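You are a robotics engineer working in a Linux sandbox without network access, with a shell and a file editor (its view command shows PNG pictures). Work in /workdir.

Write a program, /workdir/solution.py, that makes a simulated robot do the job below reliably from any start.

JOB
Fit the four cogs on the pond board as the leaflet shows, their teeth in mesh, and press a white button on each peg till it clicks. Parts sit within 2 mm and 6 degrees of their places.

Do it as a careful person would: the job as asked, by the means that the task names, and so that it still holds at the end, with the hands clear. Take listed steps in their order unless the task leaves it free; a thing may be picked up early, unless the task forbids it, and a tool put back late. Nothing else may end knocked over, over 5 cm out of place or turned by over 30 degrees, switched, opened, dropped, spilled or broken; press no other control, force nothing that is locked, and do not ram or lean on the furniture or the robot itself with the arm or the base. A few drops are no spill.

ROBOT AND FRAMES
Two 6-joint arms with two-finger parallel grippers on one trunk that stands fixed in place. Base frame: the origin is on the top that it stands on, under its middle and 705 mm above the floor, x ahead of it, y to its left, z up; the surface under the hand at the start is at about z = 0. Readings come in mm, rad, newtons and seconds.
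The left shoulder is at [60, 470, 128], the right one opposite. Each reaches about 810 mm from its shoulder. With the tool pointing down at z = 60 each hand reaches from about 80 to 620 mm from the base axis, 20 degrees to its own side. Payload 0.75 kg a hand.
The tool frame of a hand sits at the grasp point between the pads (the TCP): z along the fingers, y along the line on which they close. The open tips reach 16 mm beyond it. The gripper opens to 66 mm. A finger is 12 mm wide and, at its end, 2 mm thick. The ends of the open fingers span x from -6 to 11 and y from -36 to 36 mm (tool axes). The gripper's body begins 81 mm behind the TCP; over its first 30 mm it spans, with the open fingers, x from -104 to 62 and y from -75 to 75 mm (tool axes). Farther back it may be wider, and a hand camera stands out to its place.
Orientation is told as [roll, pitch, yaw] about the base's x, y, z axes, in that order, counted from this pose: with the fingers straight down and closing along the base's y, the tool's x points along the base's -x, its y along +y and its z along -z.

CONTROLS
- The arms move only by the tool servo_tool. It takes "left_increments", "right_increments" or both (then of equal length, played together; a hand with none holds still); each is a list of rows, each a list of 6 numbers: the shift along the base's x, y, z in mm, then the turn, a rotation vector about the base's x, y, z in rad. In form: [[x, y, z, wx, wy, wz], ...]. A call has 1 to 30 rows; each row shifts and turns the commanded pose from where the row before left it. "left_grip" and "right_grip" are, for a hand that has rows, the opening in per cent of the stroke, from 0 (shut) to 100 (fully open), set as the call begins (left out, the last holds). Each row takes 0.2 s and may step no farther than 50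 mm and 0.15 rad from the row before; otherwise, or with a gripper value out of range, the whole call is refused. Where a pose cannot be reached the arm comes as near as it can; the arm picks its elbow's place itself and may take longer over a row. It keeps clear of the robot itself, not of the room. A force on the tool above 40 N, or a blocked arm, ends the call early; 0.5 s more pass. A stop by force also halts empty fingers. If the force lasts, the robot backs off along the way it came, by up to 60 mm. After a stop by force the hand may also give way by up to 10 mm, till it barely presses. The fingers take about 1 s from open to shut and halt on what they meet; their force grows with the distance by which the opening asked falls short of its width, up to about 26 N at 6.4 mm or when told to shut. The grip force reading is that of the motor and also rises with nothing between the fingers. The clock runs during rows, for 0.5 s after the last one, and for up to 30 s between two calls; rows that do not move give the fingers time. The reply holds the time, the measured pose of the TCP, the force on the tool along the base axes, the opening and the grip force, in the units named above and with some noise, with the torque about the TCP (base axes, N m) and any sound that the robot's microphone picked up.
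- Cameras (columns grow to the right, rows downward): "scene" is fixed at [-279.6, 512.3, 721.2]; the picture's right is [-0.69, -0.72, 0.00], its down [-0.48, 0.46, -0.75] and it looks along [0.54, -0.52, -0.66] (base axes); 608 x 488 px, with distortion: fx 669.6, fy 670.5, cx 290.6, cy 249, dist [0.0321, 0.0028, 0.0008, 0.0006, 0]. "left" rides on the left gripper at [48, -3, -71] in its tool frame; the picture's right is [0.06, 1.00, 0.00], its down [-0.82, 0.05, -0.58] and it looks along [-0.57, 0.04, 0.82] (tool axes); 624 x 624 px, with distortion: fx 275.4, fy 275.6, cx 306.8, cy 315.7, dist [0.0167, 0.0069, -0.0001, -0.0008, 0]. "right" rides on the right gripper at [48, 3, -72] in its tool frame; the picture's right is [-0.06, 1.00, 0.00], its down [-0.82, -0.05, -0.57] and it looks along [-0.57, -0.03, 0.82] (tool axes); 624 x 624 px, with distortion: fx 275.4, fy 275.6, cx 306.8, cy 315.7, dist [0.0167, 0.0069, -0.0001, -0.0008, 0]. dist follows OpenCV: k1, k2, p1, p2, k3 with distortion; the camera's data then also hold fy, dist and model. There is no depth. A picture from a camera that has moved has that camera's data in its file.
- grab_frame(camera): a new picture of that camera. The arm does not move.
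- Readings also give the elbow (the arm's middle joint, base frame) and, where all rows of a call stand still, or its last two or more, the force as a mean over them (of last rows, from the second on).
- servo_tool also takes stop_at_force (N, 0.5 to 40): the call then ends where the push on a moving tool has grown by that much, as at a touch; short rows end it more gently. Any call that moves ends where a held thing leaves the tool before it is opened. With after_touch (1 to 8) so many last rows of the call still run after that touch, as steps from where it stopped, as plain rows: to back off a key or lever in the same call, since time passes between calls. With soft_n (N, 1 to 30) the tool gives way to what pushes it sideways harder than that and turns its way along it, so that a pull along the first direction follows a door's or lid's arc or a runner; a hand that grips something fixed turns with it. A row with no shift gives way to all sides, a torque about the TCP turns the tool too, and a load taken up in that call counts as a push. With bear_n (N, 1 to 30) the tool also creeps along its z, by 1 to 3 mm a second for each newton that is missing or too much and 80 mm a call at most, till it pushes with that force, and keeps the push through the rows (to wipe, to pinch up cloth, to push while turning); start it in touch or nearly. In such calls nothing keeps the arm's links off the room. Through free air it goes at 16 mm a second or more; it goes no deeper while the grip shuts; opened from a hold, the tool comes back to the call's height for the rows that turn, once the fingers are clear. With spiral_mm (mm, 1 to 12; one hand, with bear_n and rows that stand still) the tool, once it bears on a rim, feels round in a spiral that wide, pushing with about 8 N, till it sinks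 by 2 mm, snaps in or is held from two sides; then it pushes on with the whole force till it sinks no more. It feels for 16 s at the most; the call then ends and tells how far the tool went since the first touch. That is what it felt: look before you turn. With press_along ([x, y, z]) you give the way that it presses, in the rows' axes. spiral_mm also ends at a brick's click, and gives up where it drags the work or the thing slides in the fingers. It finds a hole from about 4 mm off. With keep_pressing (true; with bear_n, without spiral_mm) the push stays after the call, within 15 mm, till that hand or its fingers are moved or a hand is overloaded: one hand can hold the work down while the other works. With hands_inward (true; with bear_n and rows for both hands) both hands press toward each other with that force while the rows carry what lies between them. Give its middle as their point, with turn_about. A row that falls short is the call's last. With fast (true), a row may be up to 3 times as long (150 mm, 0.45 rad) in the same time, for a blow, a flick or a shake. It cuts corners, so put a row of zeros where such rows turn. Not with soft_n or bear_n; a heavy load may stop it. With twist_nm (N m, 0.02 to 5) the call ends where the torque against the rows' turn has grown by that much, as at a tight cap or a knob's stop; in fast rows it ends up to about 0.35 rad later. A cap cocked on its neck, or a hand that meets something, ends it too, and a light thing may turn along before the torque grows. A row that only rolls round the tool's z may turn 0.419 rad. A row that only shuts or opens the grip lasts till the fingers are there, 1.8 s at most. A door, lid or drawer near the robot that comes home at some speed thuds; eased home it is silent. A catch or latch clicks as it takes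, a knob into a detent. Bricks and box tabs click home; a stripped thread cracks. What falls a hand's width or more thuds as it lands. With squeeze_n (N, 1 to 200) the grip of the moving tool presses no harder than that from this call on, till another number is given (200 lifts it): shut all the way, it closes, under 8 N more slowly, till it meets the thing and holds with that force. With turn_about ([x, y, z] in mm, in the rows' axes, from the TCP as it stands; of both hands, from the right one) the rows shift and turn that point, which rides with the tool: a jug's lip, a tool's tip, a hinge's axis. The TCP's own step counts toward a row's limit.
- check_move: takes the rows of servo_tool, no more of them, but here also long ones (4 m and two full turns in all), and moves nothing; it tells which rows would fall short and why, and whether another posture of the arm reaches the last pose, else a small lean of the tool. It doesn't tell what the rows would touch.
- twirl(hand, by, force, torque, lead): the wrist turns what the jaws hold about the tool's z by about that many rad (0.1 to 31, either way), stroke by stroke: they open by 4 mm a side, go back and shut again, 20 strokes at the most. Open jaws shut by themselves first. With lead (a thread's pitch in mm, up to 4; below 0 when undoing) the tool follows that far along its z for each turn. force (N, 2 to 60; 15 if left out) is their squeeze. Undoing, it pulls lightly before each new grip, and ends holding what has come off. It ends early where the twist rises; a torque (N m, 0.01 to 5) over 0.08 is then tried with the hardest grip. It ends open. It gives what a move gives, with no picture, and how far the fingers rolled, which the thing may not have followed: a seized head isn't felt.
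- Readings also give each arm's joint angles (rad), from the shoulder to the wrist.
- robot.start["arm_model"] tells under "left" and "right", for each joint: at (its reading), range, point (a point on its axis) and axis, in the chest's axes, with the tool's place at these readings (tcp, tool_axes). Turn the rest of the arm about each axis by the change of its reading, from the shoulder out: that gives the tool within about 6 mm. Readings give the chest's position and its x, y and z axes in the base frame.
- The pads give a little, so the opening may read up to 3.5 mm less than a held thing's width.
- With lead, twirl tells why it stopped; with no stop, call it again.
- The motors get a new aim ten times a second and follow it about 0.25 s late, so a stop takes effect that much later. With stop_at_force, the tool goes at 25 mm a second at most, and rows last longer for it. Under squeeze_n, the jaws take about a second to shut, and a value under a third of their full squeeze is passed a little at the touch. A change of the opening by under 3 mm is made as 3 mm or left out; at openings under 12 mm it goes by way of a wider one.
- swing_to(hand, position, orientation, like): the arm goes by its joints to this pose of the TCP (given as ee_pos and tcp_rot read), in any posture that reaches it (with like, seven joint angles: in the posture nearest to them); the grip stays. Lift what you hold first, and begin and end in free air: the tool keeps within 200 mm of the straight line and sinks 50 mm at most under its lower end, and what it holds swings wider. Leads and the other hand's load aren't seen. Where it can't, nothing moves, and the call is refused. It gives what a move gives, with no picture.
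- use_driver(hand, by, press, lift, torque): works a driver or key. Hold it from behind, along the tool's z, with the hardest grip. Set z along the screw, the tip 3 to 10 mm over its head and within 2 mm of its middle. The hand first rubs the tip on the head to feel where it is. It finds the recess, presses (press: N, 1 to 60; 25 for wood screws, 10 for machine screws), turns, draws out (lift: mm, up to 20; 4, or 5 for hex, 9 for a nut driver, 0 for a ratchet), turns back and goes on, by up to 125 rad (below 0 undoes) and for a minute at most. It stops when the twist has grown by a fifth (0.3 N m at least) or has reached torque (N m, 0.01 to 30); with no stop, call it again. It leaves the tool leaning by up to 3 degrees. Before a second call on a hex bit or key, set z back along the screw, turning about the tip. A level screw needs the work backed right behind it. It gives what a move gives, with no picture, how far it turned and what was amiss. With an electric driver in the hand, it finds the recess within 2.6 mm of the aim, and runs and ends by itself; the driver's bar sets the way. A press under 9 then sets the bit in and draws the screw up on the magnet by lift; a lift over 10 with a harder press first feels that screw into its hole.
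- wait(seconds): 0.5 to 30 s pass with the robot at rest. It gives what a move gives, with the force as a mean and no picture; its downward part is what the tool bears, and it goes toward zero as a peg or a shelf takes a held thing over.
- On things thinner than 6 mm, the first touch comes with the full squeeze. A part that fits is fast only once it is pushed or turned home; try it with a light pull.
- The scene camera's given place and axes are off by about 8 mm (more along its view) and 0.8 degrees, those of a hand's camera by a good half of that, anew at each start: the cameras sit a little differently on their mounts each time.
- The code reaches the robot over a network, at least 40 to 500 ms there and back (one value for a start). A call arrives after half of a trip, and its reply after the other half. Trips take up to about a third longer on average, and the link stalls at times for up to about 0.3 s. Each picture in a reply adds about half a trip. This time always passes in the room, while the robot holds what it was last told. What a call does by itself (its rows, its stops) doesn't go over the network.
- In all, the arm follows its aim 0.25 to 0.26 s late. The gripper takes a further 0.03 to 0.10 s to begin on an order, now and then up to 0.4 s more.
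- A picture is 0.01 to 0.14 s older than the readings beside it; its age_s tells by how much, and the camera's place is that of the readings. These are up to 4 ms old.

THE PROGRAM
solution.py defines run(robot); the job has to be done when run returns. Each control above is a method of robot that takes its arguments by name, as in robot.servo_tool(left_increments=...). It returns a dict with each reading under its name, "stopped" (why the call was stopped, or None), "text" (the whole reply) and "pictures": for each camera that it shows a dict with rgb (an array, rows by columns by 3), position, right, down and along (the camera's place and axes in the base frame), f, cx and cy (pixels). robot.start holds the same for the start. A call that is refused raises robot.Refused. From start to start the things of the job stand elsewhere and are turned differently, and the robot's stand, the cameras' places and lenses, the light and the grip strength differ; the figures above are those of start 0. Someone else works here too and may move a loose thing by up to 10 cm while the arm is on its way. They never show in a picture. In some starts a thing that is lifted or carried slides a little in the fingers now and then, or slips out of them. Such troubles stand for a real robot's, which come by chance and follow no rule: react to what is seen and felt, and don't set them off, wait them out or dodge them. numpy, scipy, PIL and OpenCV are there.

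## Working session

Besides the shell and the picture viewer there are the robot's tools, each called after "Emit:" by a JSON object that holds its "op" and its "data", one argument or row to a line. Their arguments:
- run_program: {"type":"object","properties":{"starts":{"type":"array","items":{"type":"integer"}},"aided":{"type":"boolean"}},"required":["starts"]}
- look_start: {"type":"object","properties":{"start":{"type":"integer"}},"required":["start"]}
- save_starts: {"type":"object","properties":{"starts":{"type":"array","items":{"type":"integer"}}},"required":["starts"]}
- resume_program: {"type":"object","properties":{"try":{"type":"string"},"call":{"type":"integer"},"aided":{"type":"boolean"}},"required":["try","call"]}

Start 0 reads:
t: 0.0
left_ee_pos: [295.6, 195.3, 288.7]
left_tcp_rot: [0.007, 0.007, -0.002]
left_ft_force: [0.1, 0.4, -0.8]
left_ft_torque: [-0.01, -0.03, -0.02]
left_gripper_width: 66.0
left_grasp_force: 0.1
left_joint angles: [0.862, 0.037, 0.0, 1.323, 0.0, 1.792, 0.86]
left_elbow: [105.9, 416.0, 426.0]
right_ee_pos: [346.9, -71.2, 216.3]
right_tcp_rot: [-0.011, 0.007, 0.0]
right_ft_force: [0.3, -0.6, 0.1]
right_ft_torque: [0.02, 0.01, 0.0]
right_gripper_width: 66.0
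right_grasp_force: 0.0
right_joint angles: [0.948, 0.513, 0.0, 0.869, 0.0, 1.772, 0.946]
right_elbow: [175.9, -308.2, 360.2]
chest position: [0.0, -0.0, 128.1]
chest axes: [[1.0, -0.0002, 0.0], [0.0002, 1.0, 0.0], [0.0, 0.0, 1.0]]
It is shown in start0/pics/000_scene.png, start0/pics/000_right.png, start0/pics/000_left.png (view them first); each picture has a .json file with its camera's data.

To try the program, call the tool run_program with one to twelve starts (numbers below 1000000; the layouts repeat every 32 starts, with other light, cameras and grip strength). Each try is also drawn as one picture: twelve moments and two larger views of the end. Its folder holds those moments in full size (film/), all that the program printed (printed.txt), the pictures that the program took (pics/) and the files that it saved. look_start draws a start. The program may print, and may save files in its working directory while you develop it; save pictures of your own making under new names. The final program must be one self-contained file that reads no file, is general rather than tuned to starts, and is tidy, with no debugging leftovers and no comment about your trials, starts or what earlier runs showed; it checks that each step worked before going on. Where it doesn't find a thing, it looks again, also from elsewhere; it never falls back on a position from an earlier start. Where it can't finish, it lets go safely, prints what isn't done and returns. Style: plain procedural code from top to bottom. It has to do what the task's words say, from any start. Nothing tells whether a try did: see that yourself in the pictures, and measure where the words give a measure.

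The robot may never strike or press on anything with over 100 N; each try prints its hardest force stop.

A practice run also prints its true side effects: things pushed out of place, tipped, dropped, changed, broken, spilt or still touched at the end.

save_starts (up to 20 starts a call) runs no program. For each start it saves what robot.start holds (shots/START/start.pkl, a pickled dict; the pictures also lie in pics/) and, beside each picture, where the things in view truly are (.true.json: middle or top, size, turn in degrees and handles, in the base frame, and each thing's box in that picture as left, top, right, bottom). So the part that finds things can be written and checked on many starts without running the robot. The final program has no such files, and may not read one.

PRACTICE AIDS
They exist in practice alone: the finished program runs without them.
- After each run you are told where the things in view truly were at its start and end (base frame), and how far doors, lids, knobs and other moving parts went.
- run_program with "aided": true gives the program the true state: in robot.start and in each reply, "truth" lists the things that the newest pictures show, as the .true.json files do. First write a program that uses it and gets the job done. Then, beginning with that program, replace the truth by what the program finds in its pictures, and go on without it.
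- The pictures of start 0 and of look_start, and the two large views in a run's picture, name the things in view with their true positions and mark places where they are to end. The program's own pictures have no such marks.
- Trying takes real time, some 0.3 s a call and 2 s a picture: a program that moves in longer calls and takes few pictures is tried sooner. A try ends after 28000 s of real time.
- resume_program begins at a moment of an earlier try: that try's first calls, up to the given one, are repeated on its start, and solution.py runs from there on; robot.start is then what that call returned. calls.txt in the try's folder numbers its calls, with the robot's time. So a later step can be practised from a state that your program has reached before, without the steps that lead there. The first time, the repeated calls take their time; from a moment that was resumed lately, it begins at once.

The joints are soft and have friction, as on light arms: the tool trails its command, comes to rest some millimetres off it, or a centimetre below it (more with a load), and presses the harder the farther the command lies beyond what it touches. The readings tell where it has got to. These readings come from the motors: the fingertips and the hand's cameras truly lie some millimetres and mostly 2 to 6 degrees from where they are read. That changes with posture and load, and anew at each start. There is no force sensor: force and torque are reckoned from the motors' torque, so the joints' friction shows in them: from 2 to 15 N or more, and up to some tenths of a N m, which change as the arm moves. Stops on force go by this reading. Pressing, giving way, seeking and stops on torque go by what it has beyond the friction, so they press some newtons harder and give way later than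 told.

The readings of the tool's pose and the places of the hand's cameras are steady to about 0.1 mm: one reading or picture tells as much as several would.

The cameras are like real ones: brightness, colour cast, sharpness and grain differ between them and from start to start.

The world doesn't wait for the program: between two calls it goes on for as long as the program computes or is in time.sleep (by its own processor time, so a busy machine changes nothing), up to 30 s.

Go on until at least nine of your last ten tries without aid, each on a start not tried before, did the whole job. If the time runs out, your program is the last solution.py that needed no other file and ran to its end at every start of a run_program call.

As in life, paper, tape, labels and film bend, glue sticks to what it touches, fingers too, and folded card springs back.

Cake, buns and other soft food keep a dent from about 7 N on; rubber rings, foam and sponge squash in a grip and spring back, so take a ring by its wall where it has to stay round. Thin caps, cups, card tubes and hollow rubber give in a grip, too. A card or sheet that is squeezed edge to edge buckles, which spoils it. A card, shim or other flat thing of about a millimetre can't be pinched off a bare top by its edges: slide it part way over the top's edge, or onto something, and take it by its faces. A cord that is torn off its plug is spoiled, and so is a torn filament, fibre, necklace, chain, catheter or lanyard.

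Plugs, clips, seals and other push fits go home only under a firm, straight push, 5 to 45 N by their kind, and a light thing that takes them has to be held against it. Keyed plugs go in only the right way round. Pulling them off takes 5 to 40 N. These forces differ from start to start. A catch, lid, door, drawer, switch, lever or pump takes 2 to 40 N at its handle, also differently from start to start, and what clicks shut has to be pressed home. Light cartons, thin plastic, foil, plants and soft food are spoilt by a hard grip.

```bash
cd /workdir; ls -laR . | head -50; cat start0/pics/*.json; nproc; python3 -c "import cv2, scipy, numpy; print(cv2.__version__, scipy.__version__, numpy.__version__)"
```

```text
.:
total 16
drwxr-xr-x  4 agent agent 4096 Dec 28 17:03 .
drwxr-xr-x 22 root  root  4096 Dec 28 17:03 ..
drwxr-xr-x  2 agent agent 4096 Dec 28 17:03 pics
drwxr-xr-x  3 agent agent 4096 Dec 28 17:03 start0

./pics:
total 8
drwxr-xr-x 2 agent agent 4096 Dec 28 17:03 .
drwxr-xr-x 4 agent agent 4096 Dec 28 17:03 ..

./start0:
total 12
drwxr-xr-x 3 agent agent 4096 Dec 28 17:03 .
drwxr-xr-x 4 agent agent 4096 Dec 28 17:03 ..
drwxr-xr-x 2 agent agent 4096 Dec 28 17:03 pics

./start0/pics:
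total 1600
drwxr-xr-x 2 agent agent   4096 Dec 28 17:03 .
drwxr-xr-x 3 agent agent   4096 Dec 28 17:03 ..
-rw-r--r-- 1 agent agent    272 Jan  1  1970 000_left.json
-rw-r--r-- 1 agent agent 551197 Jan  1  1970 000_left.png
-rw-r--r-- 1 agent agent    276 Jan  1  1970 000_right.json
-rw-r--r-- 1 agent agent 581811 Jan  1  1970 000_right.png
-rw-r--r-- 1 agent agent    273 Jan  1  1970 000_scene.json
-rw-r--r-- 1 agent agent 475555 Jan  1  1970 000_scene.png
{"position": [248.0, 191.6, 360.5], "right": [-0.0582, 0.9983, 0.007], "down": [0.8208, 0.0438, 0.5696], "along": [0.5682, 0.0388, -0.8219], "f": 275.4, "cx": 306.8, "cy": 315.7, "fy": 275.6, "dist": [0.0167, 0.0069, -0.0001, -0.0008, 0], "model": "radial", "age_s": 0.05}{"position": [299.3, -67.0, 289.1], "right": [0.0599, 0.9982, -0.0125], "down": [0.8213, -0.0421, 0.5688], "along": [0.5673, -0.0443, -0.8223], "f": 275.4, "cx": 306.8, "cy": 315.7, "fy": 275.6, "dist": [0.0167, 0.0069, -0.0001, -0.0008, 0], "model": "radial", "age_s": 0.031}{"position": [-279.6, 512.3, 721.2], "right": [-0.6917, -0.7222, 0.0], "down": [-0.4793, 0.4591, -0.748], "along": [0.5402, -0.5174, -0.6637], "f": 669.6, "cx": 290.6, "cy": 249.0, "fy": 670.5, "dist": [0.0321, 0.0028, 0.0008, 0.0006, 0], "model": "radial", "age_s": 0.081}2
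4.12.0 1.16.1 2.3.5
```

View /workdir/start0/pics/000_scene.png

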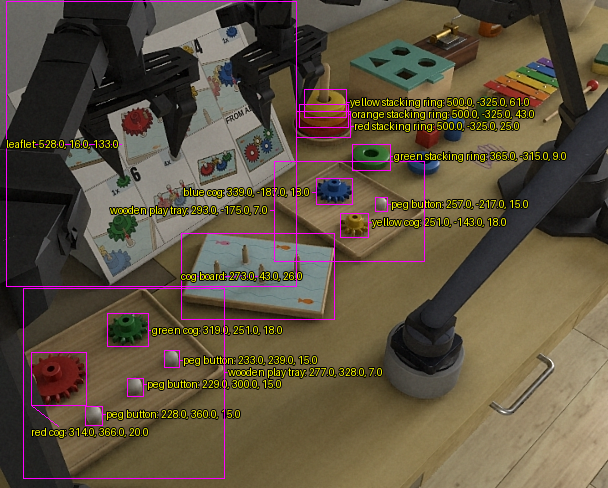

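View /workdir/start0/pics/000_right.png

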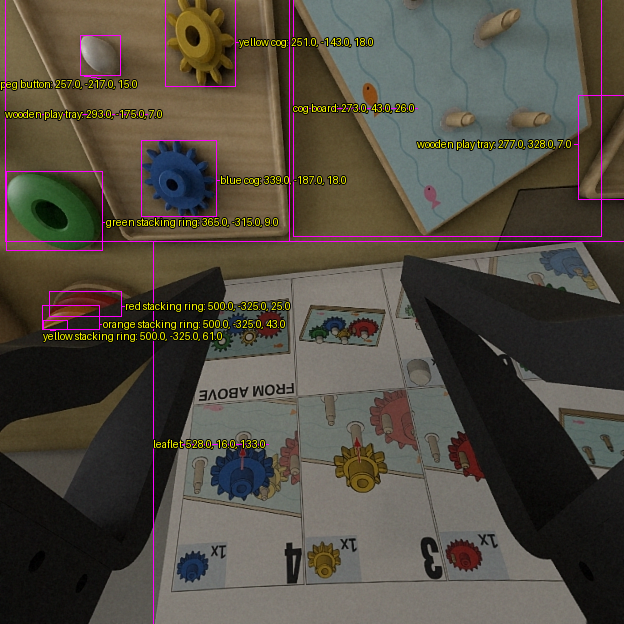

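View /workdir/start0/pics/000_left.png

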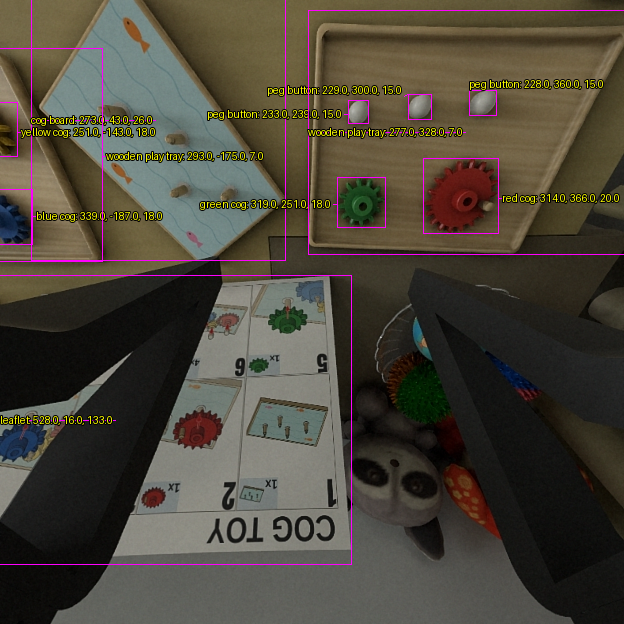

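Emit:
{"op": "save_starts", "data": {
  "starts": [0,1,2,3,4,5,6,7,8,9,10,11,12,13,14,15]
}}

```text
shots/0: start.pkl, pics/000_scene.true.json, pics/000_right.true.json, pics/000_left.true.json
shots/1: start.pkl, pics/000_scene.true.json, pics/000_right.true.json, pics/000_left.true.json
shots/2: start.pkl, pics/000_scene.true.json, pics/000_right.true.json, pics/000_left.true.json
shots/3: start.pkl, pics/000_scene.true.json, pics/000_right.true.json, pics/000_left.true.json
shots/4: start.pkl, pics/000_scene.true.json, pics/000_right.true.json, pics/000_left.true.json
shots/5: start.pkl, pics/000_scene.true.json, pics/000_right.true.json, pics/000_left.true.json
shots/6: start.pkl, pics/000_scene.true.json, pics/000_right.true.json, pics/000_left.true.json
shots/7: start.pkl, pics/000_scene.true.json, pics/000_right.true.json, pics/000_left.true.json
shots/8: start.pkl, pics/000_scene.true.json, pics/000_right.true.json, pics/000_left.true.json
shots/9: start.pkl, pics/000_scene.true.json, pics/000_right.true.json, pics/000_left.true.json
shots/10: start.pkl, pics/000_scene.true.json, pics/000_right.true.json, pics/000_left.true.json
shots/11: start.pkl, pics/000_scene.true.json, pics/000_right.true.json, pics/000_left.true.json
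shots/12: start.pkl, pics/000_scene.true.json, pics/000_right.true.json, pics/000_left.true.json
shots/13: start.pkl, pics/000_scene.true.json, pics/000_right.true.json, pics/000_left.true.json
shots/14: start.pkl, pics/000_scene.true.json, pics/000_right.true.json, pics/000_left.true.json
shots/15: start.pkl, pics/000_scene.true.json, pics/000_right.true.json, pics/000_left.true.json
```

Emit:
{"op": "look_start", "data": {
  "start": 1
}}

```text
t: 0.0
left_ee_pos: [330.5, 257.4, 253.9]
left_tcp_rot: [0.007, 0.007, 0.0]
left_ft_force: [0.9, -0.9, 0.1]
left_ft_torque: [0.01, 0.01, -0.02]
left_gripper_width: 66.0
left_grasp_force: 0.0
left_joint angles: [0.667, -0.042, 0.0, 1.534, 0.0, 1.66, 0.667]
left_elbow: [97.1, 441.2, 429.9]
right_ee_pos: [348.9, -59.1, 214.6]
right_tcp_rot: [-0.012, 0.009, 0.0]
right_ft_force: [-0.1, 0.6, 0.3]
right_ft_torque: [-0.01, 0.02, 0.01]
right_gripper_width: 66.0
right_grasp_force: 0.0
right_joint angles: [0.958, 0.574, 0.0, 0.773, 0.0, 1.81, 0.956]
right_elbow: [183.2, -295.8, 348.0]
chest position: [0.1, -0.1, 128.1]
chest axes: [[1.0, -0.0002, 0.0], [0.0002, 1.0, 0.0], [0.0, 0.0, 1.0]]
pictures: runs/002_start1/pics/000_scene.png, runs/002_start1/pics/000_right.png, runs/002_start1/pics/000_left.png
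```

```bash
cd /workdir; ls -R shots/0; cat shots/0/pics/000_scene.true.json; echo; python3 -c "
import pickle
s=pickle.load(open('shots/0/start.pkl','rb'))
for k,v in s.items():
    if k=='pictures':
        for c,p in v.items(): print(c,{a:(b if a!='rgb' else b.shape) for a,b in p.items()})
    else: print(k,repr(v))
"
```

```text
shots/0:
pics
start.pkl

shots/0/pics:
000_left.json
000_left.png
000_left.true.json
000_right.json
000_right.png
000_right.true.json
000_scene.json
000_scene.png
000_scene.true.json
{"time_s": 0.0, "things": [{"name": "cog board", "centre": [273.0, 43.0, 26.0], "size": [208.0, 143.0, 52.0], "yaw": 37.0, "tilt": 0, "foot_top_z": [0.0, 52.0], "box": [181, 233, 334, 319]}, {"name": "red cog", "centre": [314.0, 366.0, 20.0], "size": [79.0, 78.0, 28.0], "yaw": 78.0, "tilt": 0, "foot_top_z": [6.0, 34.0], "box": [31, 352, 86, 405]}, {"name": "yellow cog", "centre": [251.0, -143.0, 18.0], "size": [47.0, 45.0, 24.0], "yaw": 20.0, "tilt": 0, "foot_top_z": [6.0, 30.0], "box": [340, 213, 368, 237]}, {"name": "blue cog", "centre": [339.0, -187.0, 18.0], "size": [63.0, 62.0, 24.0], "yaw": 64.0, "tilt": 0, "foot_top_z": [6.0, 30.0], "box": [316, 178, 352, 204]}, {"name": "green cog", "centre": [319.0, 251.0, 18.0], "size": [55.0, 55.0, 24.0], "yaw": 40.0, "tilt": 0, "foot_top_z": [6.0, 30.0], "box": [107, 313, 148, 346]}, {"name": "peg button", "centre": [228.0, 360.0, 15.0], "size": [18.0, 18.0, 18.0], "yaw": -92.0, "tilt": 0, "foot_top_z": [6.0, 24.0], "box": [85, 406, 102, 425]}, {"name": "peg button", "centre": [229.0, 300.0, 15.0], "size": [18.0, 18.0, 18.0], "yaw": -92.0, "tilt": 0, "foot_top_z": [6.0, 24.0], "box": [127, 378, 143, 396]}, {"name": "peg button", "centre": [233.0, 239.0, 15.0], "size": [18.0, 18.0, 18.0], "yaw": -92.0, "tilt": 0, "foot_top_z":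 [6.0, 24.0], "box": [164, 350, 179, 367]}, {"name": "peg button", "centre": [257.0, -217.0, 15.0], "size": [18.0, 18.0, 18.0], "yaw": -90.0, "tilt": 0, "foot_top_z": [6.0, 24.0], "box": [375, 197, 387, 211]}, {"name": "leaflet", "centre": [528.0, 16.0, 133.0], "size": [420.0, 193.0, 265.0], "yaw": -86.0, "tilt": 0, "foot_top_z": [0.0, 265.0], "box": [6, 1, 296, 286]}, {"name": "wooden play tray", "centre": [293.0, -175.0, 7.0], "size": [170.0, 200.0, 14.0], "yaw": -90.0, "tilt": 0, "foot_top_z": [0.0, 14.0], "box": [274, 161, 424, 261]}, {"name": "wooden play tray", "centre": [277.0, 328.0, 7.0], "size": [270.0, 200.0, 14.0], "yaw": -92.0, "tilt": 0, "foot_top_z": [0.0, 14.0], "box": [23, 288, 224, 478]}, {"name": "green stacking ring", "centre": [365.0, -315.0, 9.0], "size": [72.0, 72.0, 18.0], "yaw": -90.0, "tilt": 0, "foot_top_z": [0.0, 18.0], "box": [352, 144, 390, 170]}, {"name": "yellow stacking ring", "centre": [500.0, -325.0, 61.0], "size": [84.0, 84.0, 18.0], "yaw": -90.0, "tilt": 0, "foot_top_z": [52.0, 70.0], "box": [304, 89, 346, 117]}, {"name": "orange stacking ring", "centre": [500.0, -325.0, 43.0], "size": [96.0, 96.0, 18.0], "yaw": -90.0, "tilt": 0, "foot_top_z": [34.0, 52.0], "box": [299, 104, 348, 127]}, {"name": "red stacking ring", "centre": [500.0, -325.0, 25.0], "size": [108.0, 108.0, 18.0], "yaw": -90.0, "tilt": 0, "foot_top_z": [16.0, 34.0], "box": [296, 111, 350, 137]}]}
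stopped None
text 't: 0.0\nleft_ee_pos: [295.6, 195.3, 288.7]\nleft_tcp_rot: [0.007, 0.007, -0.002]\nleft_ft_force: [0.1, 0.4, -0.8]\nleft_ft_torque: [-0.01, -0.03, -0.02]\nleft_gripper_width: 66.0\nleft_grasp_force: 0.1\nleft_joint angles: [0.862, 0.037, 0.0, 1.323, 0.0, 1.792, 0.86]\nleft_elbow: [105.9, 416.0, 426.0]\nright_ee_pos: [346.9, -71.2, 216.3]\nright_tcp_rot: [-0.011, 0.007, 0.0]\nright_ft_force: [0.3, -0.6, 0.1]\nright_ft_torque: [0.02, 0.01, 0.0]\nright_gripper_width: 66.0\nright_grasp_force: 0.0\nright_joint angles: [0.948, 0.513, 0.0, 0.869, 0.0, 1.772, 0.946]\nright_elbow: [175.9, -308.2, 360.2]\nchest position: [0.0, -0.0, 128.1]\nchest axes: [[1.0, -0.0002, 0.0], [0.0002, 1.0, 0.0], [0.0, 0.0, 1.0]]'
t 0.0
left_ee_pos [295.6, 195.3, 288.7]
left_tcp_rot [0.007, 0.007, -0.002]
left_ft_force [0.1, 0.4, -0.8]
left_ft_torque [-0.01, -0.03, -0.02]
left_gripper_width 66.0
left_grasp_force 0.1
left_joint angles [0.862, 0.037, 0.0, 1.323, 0.0, 1.792, 0.86]
left_elbow [105.9, 416.0, 426.0]
right_ee_pos [346.9, -71.2, 216.3]
right_tcp_rot [-0.011, 0.007, 0.0]
right_ft_force [0.3, -0.6, 0.1]
right_ft_torque [0.02, 0.01, 0.0]
right_gripper_width 66.0
right_grasp_force 0.0
right_joint angles [0.948, 0.513, 0.0, 0.869, 0.0, 1.772, 0.946]
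right_elbow [175.9, -308.2, 360.2]
chest position [0.0, -0.0, 128.1]
chest axes [[1.0, -0.0002, 0.0], [0.0002, 1.0, 0.0], [0.0, 0.0, 1.0]]
scene {'position': array([-279.6,  512.3,  721.2]), 'right': array([-0.6917, -0.7222,  0.    ]), 'down': array([-0.4793,  0.4591, -0.748 ]), 'along': array([ 0.5402, -0.5174, -0.6637]), 'f': 669.6, 'cx': 290.6, 'cy': 249.0, 'fy': 670.5, 'dist': array([0.0321, 0.0028, 0.0008, 0.0006, 0.    ]), 'model': 'radial', 'age_s': 0.081, 'rgb': (488, 608, 3)}
right {'position': array([299.3, -67. , 289.1]), 'right': array([ 0.0599,  0.9982, -0.0125]), 'down': array([ 0.8213, -0.0421,  0.5688]), 'along': array([ 0.5673, -0.0443, -0.8223]), 'f': 275.4, 'cx': 306.8, 'cy': 315.7, 'fy': 275.6, 'dist': array([ 0.0167,  0.0069, -0.0001, -0.0008,  0.    ]), 'model': 'radial', 'age_s': 0.031, 'rgb': (624, 624, 3)}
left {'position': array([248. , 191.6, 360.5]), 'right': array([-0.0582,  0.9983,  0.007 ]), 'down': array([0.8208, 0.0438, 0.5696]), 'along': array([ 0.5682,  0.0388, -0.8219]), 'f': 275.4, 'cx': 306.8, 'cy': 315.7, 'fy': 275.6, 'dist': array([ 0.0167,  0.0069, -0.0001, -0.0008,  0.    ]), 'model': 'radial', 'age_s': 0.05, 'rgb': (624, 624, 3)}
arm_model {'left': {'at': [0.86167, 0.03665, 0.0, 1.32313, 0.00035, 1.7921, 0.85992], 'range': [[-3.05433, 3.05433], [-1.81514, 1.22173], [0.0, 0.0], [0.03491, 3.10669], [-3.05433, 3.05433], [-1.8326, 2.19911], [-3.05433, 3.05433]], 'point': [[60.0, 470.0, -48.0], [60.0, 470.0, 0.0], [60.0, 470.0, 0.0], [105.9, 416.5, 297.6], [233.3, 268.1, 339.5], [296.9, 193.8, 360.4], [296.2, 194.7, 255.7]], 'axis': [[0.0, 0.0, -1.0], [0.7589, 0.6512, 0.0], [0.0, 0.0, 0.0], [0.7589, 0.6512, 0.0], [-0.6367, 0.7421, -0.2093], [0.759, 0.6511, -0.0003], [0.007, -0.0077, 0.9999]], 'slides': [False, False, False, False, False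, False, False], 'tcp': [295.6, 195.4, 160.7], 'tool_axes': [[-1.0, 0.001, 0.0062], [0.001, 1.0, 0.0077], [-0.0062, 0.0077, -1.0]]}, 'right': {'at': [0.94754, 0.51382, 0.0, 0.86935, 0.0, 1.77186, 0.94614], 'range': [[-3.05433, 3.05433], [-1.81514, 1.22173], [0.0, 0.0], [0.03491, 3.10669], [-3.05433, 3.05433], [-1.8326, 2.19911], [-3.05433, 3.05433]], 'point': [[60.0, -470.0, -48.0], [60.0, -470.0, 0.0], [60.0, -470.0, 0.0], [176.3, -308.2, 232.0], [291.0, -148.6, 269.4], [348.4, -68.9, 288.0], [347.6, -70.0, 183.3]], 'axis': [[0.0, 0.0, 1.0], [-0.812, 0.5837, 0.0], [0.0, 0.0, 0.0], [-0.812, 0.5837, 0.0], [0.5735, 0.7977, 0.1866], [-0.812, 0.5837, 0.0], [-0.0078, -0.0108, -0.9999]], 'slides': [False, False, False, False, False, False, False], 'tcp': [346.9, -71.0, 88.3], 'tool_axes': [[-1.0, -0.0004, 0.007], [-0.0005, 0.9999, -0.0108], [-0.007, -0.0108, -0.9999]]}}
```

View /workdir/runs/002_start1/pics/000_scene.png

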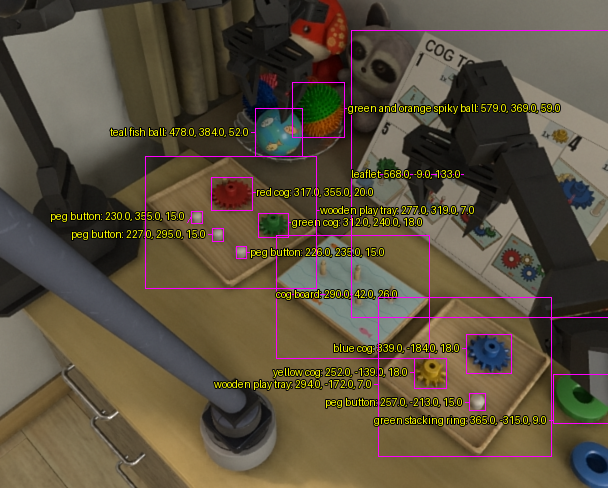

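Emit:
{"op": "save_starts", "data": {
  "starts": [16,17,18,19,20,21,22,23,24,25,26,27,28,29,30,31]
}}

```text
shots/16: start.pkl, pics/000_scene.true.json, pics/000_right.true.json, pics/000_left.true.json
shots/17: start.pkl, pics/000_scene.true.json, pics/000_right.true.json, pics/000_left.true.json
shots/18: start.pkl, pics/000_scene.true.json, pics/000_right.true.json, pics/000_left.true.json
shots/19: start.pkl, pics/000_scene.true.json, pics/000_right.true.json, pics/000_left.true.json
shots/20: start.pkl, pics/000_scene.true.json, pics/000_right.true.json, pics/000_left.true.json
shots/21: start.pkl, pics/000_scene.true.json, pics/000_right.true.json, pics/000_left.true.json
shots/22: start.pkl, pics/000_scene.true.json, pics/000_right.true.json, pics/000_left.true.json
shots/23: start.pkl, pics/000_scene.true.json, pics/000_right.true.json, pics/000_left.true.json
shots/24: start.pkl, pics/000_scene.true.json, pics/000_right.true.json, pics/000_left.true.json
shots/25: start.pkl, pics/000_scene.true.json, pics/000_right.true.json, pics/000_left.true.json
shots/26: start.pkl, pics/000_scene.true.json, pics/000_right.true.json, pics/000_left.true.json
shots/27: start.pkl, pics/000_scene.true.json, pics/000_right.true.json, pics/000_left.true.json
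shots/28: start.pkl, pics/000_scene.true.json, pics/000_right.true.json, pics/000_left.true.json
shots/29: start.pkl, pics/000_scene.true.json, pics/000_right.true.json, pics/000_left.true.json
shots/30: start.pkl, pics/000_scene.true.json, pics/000_right.true.json, pics/000_left.true.json
shots/31: start.pkl, pics/000_scene.true.json, pics/000_right.true.json, pics/000_left.true.json
```

```bash
cd /workdir; mkdir -p dev view; cat > dev/truths.py <<'E'
import json,glob,pickle
for s in range(32):
    th={}
    for c in ['scene','left','right']:
        try: d=json.load(open(f'shots/{s}/pics/000_{c}.true.json'))
        except: continue
        for t in d['things']:
            th[(t['name'],tuple(t['centre']))]=t
    st=pickle.load(open(f'shots/{s}/start.pkl','rb'))
    print('==',s,'L',st['left_ee_pos'],'R',st['right_ee_pos'],'scene',st['pictures']['scene']['position'], st['pictures']['scene']['rgb'].shape, st['pictures']['left']['rgb'].shape, st['pictures']['left']['f'])
    print('  '+'; '.join(f"{k[0].replace('peg button','b').replace('wooden play ','')} {[int(x) for x in k[1]]} {t['yaw']:.0f}"+(f" {t['size']}" if 'tray' in k[0] else '') for k,t in sorted(th.items()) if any(w in k[0] for w in ['cog','button','tray','leaflet'])))
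E
python3 dev/truths.py
```

```text
== 0 L [295.6, 195.3, 288.7] R [346.9, -71.2, 216.3] scene [-279.6  512.3  721.2] (488, 608, 3) (624, 624, 3) 275.4
  blue cog [339, -187, 18] 64; cog board [273, 43, 26] 37; green cog [319, 251, 18] 40; leaflet [528, 16, 133] -86; b [228, 360, 15] -92; b [229, 300, 15] -92; b [233, 239, 15] -92; b [257, -217, 15] -90; red cog [314, 366, 20] 78; tray [277, 328, 7] -92 [270.0, 200.0, 14.0]; tray [293, -175, 7] -90 [170.0, 200.0, 14.0]; yellow cog [251, -143, 18] 20
== 1 L [330.5, 257.4, 253.9] R [348.9, -59.1, 214.6] scene [-205.3 -280.8  776.1] (488, 608, 3) (624, 624, 3) 275.4
  blue cog [339, -184, 18] 63; cog board [290, 42, 26] -91; green cog [312, 240, 18] 35; leaflet [568, -9, 133] -98; b [226, 235, 15] -97; b [227, 295, 15] -97; b [230, 355, 15] -97; b [257, -213, 15] -91; red cog [317, 355, 20] 73; tray [277, 319, 7] -97 [270.0, 200.0, 14.0]; tray [294, -172, 7] -91 [170.0, 200.0, 14.0]; yellow cog [252, -139, 18] 19
== 2 L [350.0, 312.8, 276.2] R [289.3, -26.4, 266.9] scene [-55.3 152.3 978.7] (488, 608, 3) (624, 624, 3) 275.4
  blue cog [339, -137, 18] 64; cog board [319, 95, 26] -96; green cog [319, 293, 18] 42; leaflet [527, 67, 133] -94; b [225, 399, 15] -90; b [229, 339, 15] -90; b [234, 279, 15] -90; b [257, -167, 15] -90; red cog [311, 408, 20] 80; tray [275, 369, 7] -90 [270.0, 200.0, 14.0]; tray [293, -125, 7] -90 [170.0, 200.0, 14.0]; yellow cog [251, -93, 18] 20
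== 3 L [294.8, 196.5, 275.7] R [347.8, -66.6, 215.9] scene [102.7  57.7 995.7] (488, 608, 3) (624, 624, 3) 275.4
  blue cog [350, -184, 18] 63; cog board [304, 36, 26] -178; green cog [330, 227, 18] 38; leaflet [613, -2, 133] -88; b [242, 278, 15] -94; b [242, 338, 15] -94; b [244, 218, 15] -94; b [268, -213, 15] -91; red cog [329, 342, 20] 76; tray [290, 305, 7] -94 [270.0, 200.0, 14.0]; tray [305, -171, 7] -91 [170.0, 200.0, 14.0]; yellow cog [263, -139, 18] 19
== 4 L [352.4, 225.3, 216.7] R [283.0, -64.1, 255.1] scene [-205.  -345.4  708.4] (488, 608, 3) (624, 624, 3) 275.4
  blue cog [339, -187, 18] 64; cog board [359, 37, 26] -96; green cog [333, 256, 18] 40; leaflet [586, 1, 133] -99; b [241, 363, 15] -92; b [243, 303, 15] -92; b [247, 243, 15] -92; b [257, -217, 15] -90; red cog [327, 371, 20] 78; tray [290, 332, 7] -92 [270.0, 200.0, 14.0]; tray [293, -175, 7] -90 [170.0, 200.0, 14.0]; yellow cog [251, -143, 18] 20
== 5 L [289.8, 203.8, 274.1] R [337.5, -108.1, 217.2] scene [-302.3 -511.2  326.2] (488, 608, 3) (624, 624, 3) 275.4
  blue cog [332, -149, 18] 67; cog board [237, 53, 26] -5; green cog [330, 218, 18] 40; leaflet [559, -4, 133] -87; b [238, 326, 15] -92; b [240, 266, 15] -92; b [244, 206, 15] -92; b [251, -182, 15] -87; red cog [325, 334, 20] 78; tray [285, -139, 7] -87 [170.0, 200.0, 14.0]; tray [287, 295, 7] -92 [270.0, 200.0, 14.0]; yellow cog [242, -109, 18] 23
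== 6 L [291.7, 201.4, 308.6] R [351.0, -47.0, 216.2] scene [-290.  -310.3  639. ] (488, 608, 3) (624, 624, 3) 275.4
  blue cog [350, -179, 18] 68; cog board [266, 48, 26] -24; green cog [346, 267, 18] 43; leaflet [582, 0, 133] -100; b [249, 370, 15] -89; b [254, 310, 15] -89; b [262, 250, 15] -89; b [270, -215, 15] -86; red cog [334, 382, 20] 81; tray [299, 341, 7] -89 [270.0, 200.0, 14.0]; tray [303, -170, 7] -86 [170.0, 200.0, 14.0]; yellow cog [258, -141, 18] 24
== 7 L [370.1, 195.5, 217.6] R [341.0, -95.7, 216.6] scene [-178.9 -621.3  399.7] (488, 608, 3) (624, 624, 3) 275.4
  blue cog [339, -187, 18] 64; cog board [273, 21, 26] -10; green cog [321, 207, 18] 40; leaflet [532, 41, 133] -91; b [229, 315, 15] -92; b [231, 255, 15] -92; b [235, 195, 15] -92; b [257, -217, 15] -90; red cog [315, 322, 20] 78; tray [278, 283, 7] -92 [270.0, 200.0, 14.0]; tray [293, -175, 7] -90 [170.0, 200.0, 14.0]; yellow cog [251, -143, 18] 20
== 8 L [442.1, 331.1, 217.5] R [342.5, -90.5, 216.3] scene [ 47.8 317.5 957.2] (488, 608, 3) (624, 624, 3) 275.4
  blue cog [339, -187, 18] 64; cog board [352, 36, 26] 84; green cog [323, 255, 18] 37; leaflet [594, 10, 133] -86; b [237, 248, 15] -95; b [237, 308, 15] -95; b [238, 368, 15] -95; b [257, -217, 15] -90; red cog [325, 370, 20] 75; tray [285, 334, 7] -95 [270.0, 200.0, 14.0]; tray [293, -175, 7] -90 [170.0, 200.0, 14.0]; yellow cog [251, -143, 18] 20
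== 9 L [349.4, 230.9, 238.4] R [341.5, -91.1, 217.0] scene [-227.  -354.1  690.1] (488, 608, 3) (624, 624, 3) 275.4
  blue cog [339, -187, 18] 64; cog board [338, 41, 26] -82; green cog [339, 287, 18] 48; leaflet [578, -8, 133] -100; b [233, 381, 15] -84; b [243, 322, 15] -84; b [256, 263, 15] -84; b [257, -217, 15] -90; red cog [317, 401, 20] 86; tray [286, 357, 7] -84 [270.0, 200.0, 14.0]; tray [293, -175, 7] -90 [170.0, 200.0, 14.0]; yellow cog [251, -143, 18] 20
== 10 L [307.5, 176.9, 280.7] R [348.1, -65.7, 214.8] scene [-253.8 -363.7  670.7] (488, 608, 3) (624, 624, 3) 275.4
  blue cog [332, -177, 18] 63; cog board [294, 48, 26] -90; green cog [315, 258, 18] 40; leaflet [575, 8, 133] -92; b [224, 367, 15] -92; b [226, 306, 15] -92; b [230, 246, 15] -92; b [250, -205, 15] -91; red cog [311, 373, 20] 78; tray [273, 335, 7] -92 [270.0, 200.0, 14.0]; tray [287, -164, 7] -91 [170.0, 200.0, 14.0]; yellow cog [246, -131, 18] 19
== 11 L [341.1, 242.5, 274.0] R [348.0, -65.6, 215.2] scene [-323.3  490.9  645.3] (488, 608, 3) (624, 624, 3) 275.4
  blue cog [339, -187, 18] 64; cog board [316, 38, 26] -86; green cog [345, 269, 18] 42; leaflet [566, 12, 133] -81; b [250, 374, 15] -90; b [254, 314, 15] -90; b [257, -217, 15] -90; b [260, 254, 15] -90; red cog [336, 384, 20] 80; tray [293, -175, 7] -90 [170.0, 200.0, 14.0]; tray [300, 344, 7] -90 [270.0, 200.0, 14.0]; yellow cog [251, -143, 18] 20
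== 12 L [405.4, 258.0, 216.8] R [339.2, -102.3, 215.1] scene [-173.8  550.   784.7] (488, 608, 3) (624, 624, 3) 275.4
  blue cog [339, -187, 18] 64; cog board [328, 48, 26] -88; green cog [310, 280, 18] 41; leaflet [553, -12, 133] -82; b [220, 326, 15] -91; b [225, 266, 15] -91; b [257, -217, 15] -90; red cog [302, 395, 20] 79; tray [266, 356, 7] -91 [270.0, 200.0, 14.0]; tray [293, -175, 7] -90 [170.0, 200.0, 14.0]; yellow cog [251, -143, 18] 20
== 13 L [363.2, 208.8, 216.5] R [344.8, -79.7, 215.0] scene [  46.2 -376.4  851.9] (488, 608, 3) (624, 624, 3) 275.4
  blue cog [339, -187, 18] 64; cog board [339, 46, 26] -83; green cog [338, 246, 18] 44; leaflet [542, 40, 133] -89; b [240, 348, 15] -88; b [246, 288, 15] -88; b [254, 229, 15] -88; b [257, -217, 15] -90; red cog [326, 361, 20] 82; tray [291, 320, 7] -88 [270.0, 200.0, 14.0]; tray [293, -175, 7] -90 [170.0, 200.0, 14.0]; yellow cog [251, -143, 18] 20
== 14 L [297.2, 193.6, 261.9] R [347.4, -67.5, 215.8] scene [-253.7 -667.4  967. ] (488, 608, 3) (624, 624, 3) 275.4
  blue cog [339, -187, 18] 64; cog board [257, 37, 26] 98; green cog [333, 257, 18] 46; leaflet [534, 37, 133] -87; b [231, 355, 15] -86; b [239, 296, 15] -86; b [249, 236, 15] -86; b [257, -217, 15] -90; red cog [316, 371, 20] 84; tray [283, 329, 7] -86 [270.0, 200.0, 14.0]; tray [293, -175, 7] -90 [170.0, 200.0, 14.0]; yellow cog [251, -143, 18] 20
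== 15 L [295.6, 195.7, 308.6] R [342.6, -88.5, 216.2] scene [-140.  -449.6  684.6] (488, 608, 3) (624, 624, 3) 275.4
  blue cog [345, -183, 18] 67; cog board [270, 59, 26] -16; green cog [338, 235, 18] 42; leaflet [548, -8, 133] -83; b [243, 340, 15] -90; b [247, 280, 15] -90; b [253, 220, 15] -90; b [265, -217, 15] -87; red cog [329, 350, 20] 80; tray [293, 310, 7] -90 [270.0, 200.0, 14.0]; tray [298, -173, 7] -87 [170.0, 200.0, 14.0]; yellow cog [255, -143, 18] 23
== 16 L [307.9, 283.5, 323.2] R [289.5, 9.1, 213.7] scene [ 25.3   7.7 980.9] (488, 608, 3) (624, 624, 3) 275.4
  blue cog [341, -132, 18] 68; cog board [335, 101, 26] -92; green cog [325, 318, 18] 41; leaflet [569, 78, 133] -88; b [232, 425, 15] -91; b [235, 365, 15] -91; b [240, 305, 15] -91; b [262, -167, 15] -86; red cog [318, 433, 20] 79; tray [281, 394, 7] -91 [270.0, 200.0, 14.0]; tray [295, -123, 7] -86 [170.0, 200.0, 14.0]; yellow cog [251, -94, 18] 24
== 17 L [356.8, 283.4, 217.8] R [344.3, -82.9, 216.3] scene [-242.6 -588.8  355. ] (488, 608, 3) (624, 624, 3) 275.4
  blue cog [358, -182, 18] 60; cog board [261, 50, 26] -89; green cog [334, 255, 18] 39; leaflet [540, -25, 133] -90; b [243, 364, 15] -93; b [245, 304, 15] -93; b [248, 244, 15] -93; b [274, -207, 15] -94; red cog [330, 370, 20] 77; tray [292, 332, 7] -93 [270.0, 200.0, 14.0]; tray [313, -167, 7] -94 [170.0, 200.0, 14.0]; yellow cog [273, -133, 18] 16
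== 18 L [295.0, 197.5, 294.5] R [339.3, -101.1, 241.4] scene [-199.9 -538.3  491. ] (488, 608, 3) (624, 624, 3) 275.4
  blue cog [339, -187, 18] 64; cog board [306, 48, 26] -152; green cog [317, 255, 18] 38; leaflet [595, 0, 133] -87; b [230, 307, 15] -94; b [230, 367, 15] -94; b [231, 247, 15] -94; b [257, -217, 15] -90; red cog [317, 370, 20] 76; tray [278, 333, 7] -94 [270.0, 200.0, 14.0]; tray [293, -175, 7] -90 [170.0, 200.0, 14.0]; yellow cog [251, -143, 18] 20
== 19 L [347.2, 277.1, 270.1] R [350.9, -47.6, 215.9] scene [-284.1 -314.2  608. ] (488, 608, 3) (624, 624, 3) 275.4
  blue cog [346, -151, 18] 80; cog board [251, 68, 26] 3; green cog [341, 248, 18] 41; leaflet [585, 12, 133] -95; b [248, 354, 15] -91; b [251, 294, 15] -91; b [256, 234, 15] -91; b [276, -203, 15] -74; red cog [334, 363, 20] 79; tray [298, 323, 7] -91 [270.0, 200.0, 14.0]; tray [299, -152, 7] -74 [170.0, 200.0, 14.0]; yellow cog [249, -133, 18] 36
== 20 L [315.8, 161.1, 247.4] R [347.9, -66.9, 214.5] scene [-461.9 -980.7 1119.9] (488, 608, 3) (624, 624, 3) 275.4
  blue cog [336, -186, 18] 62; cog board [316, 47, 26] -96; green cog [321, 249, 18] 45; leaflet [609, -13, 133] -89; b [221, 349, 15] -87; b [228, 290, 15] -87; b [237, 230, 15] -87; b [253, -214, 15] -92; red cog [307, 363, 20] 83; tray [273, 322, 7] -87 [270.0, 200.0, 14.0]; tray [290, -173, 7] -92 [170.0, 200.0, 14.0]; yellow cog [249, -140, 18] 18
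== 21 L [356.6, 219.5, 239.3] R [335.3, -111.7, 216.8] scene [-84.1 167.8 933. ] (488, 608, 3) (624, 624, 3) 275.4
  blue cog [342, -186, 18] 62; cog board [237, 25, 26] -6; green cog [326, 202, 18] 39; leaflet [560, 41, 133] -89; b [237, 312, 15] -93; b [238, 252, 15] -93; b [240, 191, 15] -93; b [259, -213, 15] -92; red cog [323, 317, 20] 77; tray [285, 279, 7] -93 [270.0, 200.0, 14.0]; tray [297, -172, 7] -92 [170.0, 200.0, 14.0]; yellow cog [256, -139, 18] 18
== 22 L [285.5, 210.0, 294.8] R [342.2, -89.2, 216.2] scene [-335.3 -328.7  584.6] (488, 608, 3) (624, 624, 3) 275.4
  blue cog [339, -187, 18] 64; cog board [324, 40, 26] 7; green cog [329, 268, 18] 48; leaflet [589, -14, 133] -99; b [224, 363, 15] -84; b [234, 304, 15] -84; b [245, 245, 15] -84; b [257, -217, 15] -90; red cog [308, 382, 20] 86; tray [276, 338, 7] -84 [270.0, 200.0, 14.0]; tray [293, -175, 7] -90 [170.0, 200.0, 14.0]; yellow cog [251, -143, 18] 20
== 23 L [308.6, 174.4, 263.9] R [341.8, -91.0, 215.5] scene [  66.7   75.9 1015.2] (488, 608, 3) (624, 624, 3) 275.4
  blue cog [364, -184, 18] 61; cog board [323, 51, 26] -88; green cog [331, 253, 18] 46; leaflet [613, -35, 133] -90; b [229, 351, 15] -86; b [237, 291, 15] -86; b [247, 232, 15] -86; b [281, -210, 15] -93; red cog [314, 367, 20] 84; tray [281, 324, 7] -86 [270.0, 200.0, 14.0]; tray [319, -170, 7] -93 [170.0, 200.0, 14.0]; yellow cog [278, -136, 18] 17
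== 24 L [291.7, 414.5, 272.5] R [290.0, -1.1, 214.6] scene [-227.5 -306.7  668.8] (488, 608, 3) (624, 624, 3) 275.4
  blue cog [356, -88, 18] 64; cog board [327, 141, 26] -98; green cog [314, 352, 18] 40; leaflet [596, 127, 133] -89; b [223, 461, 15] -92; b [225, 401, 15] -92; b [228, 340, 15] -92; b [274, -119, 15] -90; red cog [309, 467, 20] 78; tray [272, 429, 7] -92 [270.0, 200.0, 14.0]; tray [310, -77, 7] -90 [170.0, 200.0, 14.0]; yellow cog [268, -45, 18] 20
== 25 L [377.5, 180.3, 216.6] R [343.4, -84.7, 215.5] scene [-141.9 -336.4  764.2] (488, 608, 3) (624, 624, 3) 275.4
  blue cog [346, -184, 18] 65; cog board [357, 38, 26] -94; green cog [331, 239, 18] 42; leaflet [609, 10, 133] -92; b [235, 343, 15] -90; b [239, 283, 15] -90; b [246, 224, 15] -90; b [265, -215, 15] -89; red cog [321, 354, 20] 80; tray [285, 314, 7] -90 [270.0, 200.0, 14.0]; tray [300, -173, 7] -89 [170.0, 200.0, 14.0]; yellow cog [258, -142, 18] 21
== 26 L [288.1, 206.9, 308.9] R [343.2, -87.6, 238.0] scene [ -92.  -489.2  680.5] (488, 608, 3) (624, 624, 3) 275.4
  blue cog [339, -187, 18] 64; cog board [238, 44, 26] -103; green cog [330, 264, 18] 39; leaflet [566, 29, 133] -94; b [240, 373, 15] -93; b [242, 313, 15] -93; b [245, 253, 15] -93; b [257, -217, 15] -90; red cog [327, 379, 20] 77; tray [289, 341, 7] -93 [270.0, 200.0, 14.0]; tray [293, -175, 7] -90 [170.0, 200.0, 14.0]; yellow cog [251, -143, 18] 20
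== 27 L [361.5, 211.6, 217.9] R [340.9, -96.1, 216.6] scene [-405.  -927.6 1238.1] (488, 608, 3) (624, 624, 3) 275.4
  blue cog [339, -187, 18] 64; cog board [252, 41, 26] -30; green cog [328, 250, 18] 42; leaflet [522, 34, 133] -87; b [233, 355, 15] -90; b [237, 295, 15] -90; b [243, 235, 15] -90; b [257, -217, 15] -90; red cog [319, 365, 20] 80; tray [283, 325, 7] -90 [270.0, 200.0, 14.0]; tray [293, -175, 7] -90 [170.0, 200.0, 14.0]; yellow cog [251, -143, 18] 20
== 28 L [333.9, 252.4, 281.4] R [350.7, -51.1, 214.6] scene [-134.1 -326.   816.9] (488, 608, 3) (624, 624, 3) 275.4
  blue cog [348, -181, 18] 67; cog board [322, 40, 26] -89; green cog [317, 277, 18] 35; leaflet [558, -13, 133] -90; b [231, 271, 15] -97; b [232, 332, 15] -97; b [235, 392, 15] -97; b [268, -215, 15] -87; red cog [322, 392, 20] 73; tray [281, 356, 7] -97 [270.0, 200.0, 14.0]; tray [302, -171, 7] -87 [170.0, 200.0, 14.0]; yellow cog [258, -141, 18] 23
== 29 L [305.2, 179.5, 264.2] R [349.1, -60.0, 215.6] scene [-264.5 -551.   340.7] (488, 608, 3) (624, 624, 3) 275.4
  blue cog [336, -188, 18] 60; cog board [321, 42, 26] 16; green cog [313, 274, 18] 42; leaflet [582, 5, 133] -95; b [217, 378, 15] -90; b [221, 318, 15] -90; b [228, 258, 15] -90; b [252, -212, 15] -94; red cog [303, 389, 20] 80; tray [267, 349, 7] -90 [270.0, 200.0, 14.0]; tray [291, -173, 7] -94 [170.0, 200.0, 14.0]; yellow cog [251, -138, 18] 16
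== 30 L [300.8, 188.0, 275.1] R [340.1, -97.9, 216.5] scene [-303.5 -524.8  328.4] (488, 608, 3) (624, 624, 3) 275.4
  blue cog [339, -182, 18] 62; cog board [303, 42, 26] -9; green cog [343, 243, 18] 44; leaflet [549, -9, 133] -88; b [244, 344, 15] -88; b [251, 284, 15] -88; b [255, -209, 15] -92; b [259, 225, 15] -88; red cog [330, 358, 20] 82; tray [293, -168, 7] -92 [170.0, 200.0, 14.0]; tray [295, 316, 7] -88 [270.0, 200.0, 14.0]; yellow cog [253, -135, 18] 18
== 31 L [368.7, 198.5, 217.4] R [337.2, -106.6, 216.8] scene [-221.1 -607.3  394.1] (488, 608, 3) (624, 624, 3) 275.4
  blue cog [356, -188, 18] 63; cog board [282, 24, 26] -14; green cog [317, 280, 18] 42; leaflet [534, 48, 133] -88; b [221, 384, 15] -90; b [226, 324, 15] -90; b [232, 264, 15] -90; b [273, -217, 15] -91; red cog [307, 395, 20] 80; tray [272, 355, 7] -90 [270.0, 200.0, 14.0]; tray [310, -175, 7] -91 [170.0, 200.0, 14.0]; yellow cog [269, -142, 18] 19
```

```bash
cd /workdir; cat > dev/mont.py <<'E'
import sys,cv2,numpy as np
def mont(ims,cols,scale=1.0):
    ims=[cv2.resize(i,None,fx=scale,fy=scale,interpolation=cv2.INTER_AREA if scale<1 else cv2.INTER_CUBIC) for i in ims]
    h=max(i.shape[0] for i in ims); w=max(i.shape[1] for i in ims)
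    rows=(len(ims)+cols-1)//cols
    out=np.zeros((rows*h,cols*w,3),np.uint8)
    for k,i in enumerate(ims):
        out[k//cols*h:k//cols*h+i.shape[0],k%cols*w:k%cols*w+i.shape[1]]=i
    return out
if __name__=='__main__':
    o,cols,scale=sys.argv[1],int(sys.argv[2]),float(sys.argv[3])
    ims=[]
    for f in sys.argv[4:]:
        i=cv2.imread(f); cv2.putText(i,f[-30:],(3,14),0,0.5,(0,255,255),1); ims.append(i)
    cv2.imwrite(o,mont(ims,cols,scale))
E
python3 dev/mont.py view/a.png 3 1 shots/{2,3,4,5,7,8}/pics/000_scene.png; python3 dev/mont.py view/b.png 3 1 shots/{2,3,4}/pics/000_left.png shots/{2,3,4}/pics/000_right.png
```

```text
(no output)
```

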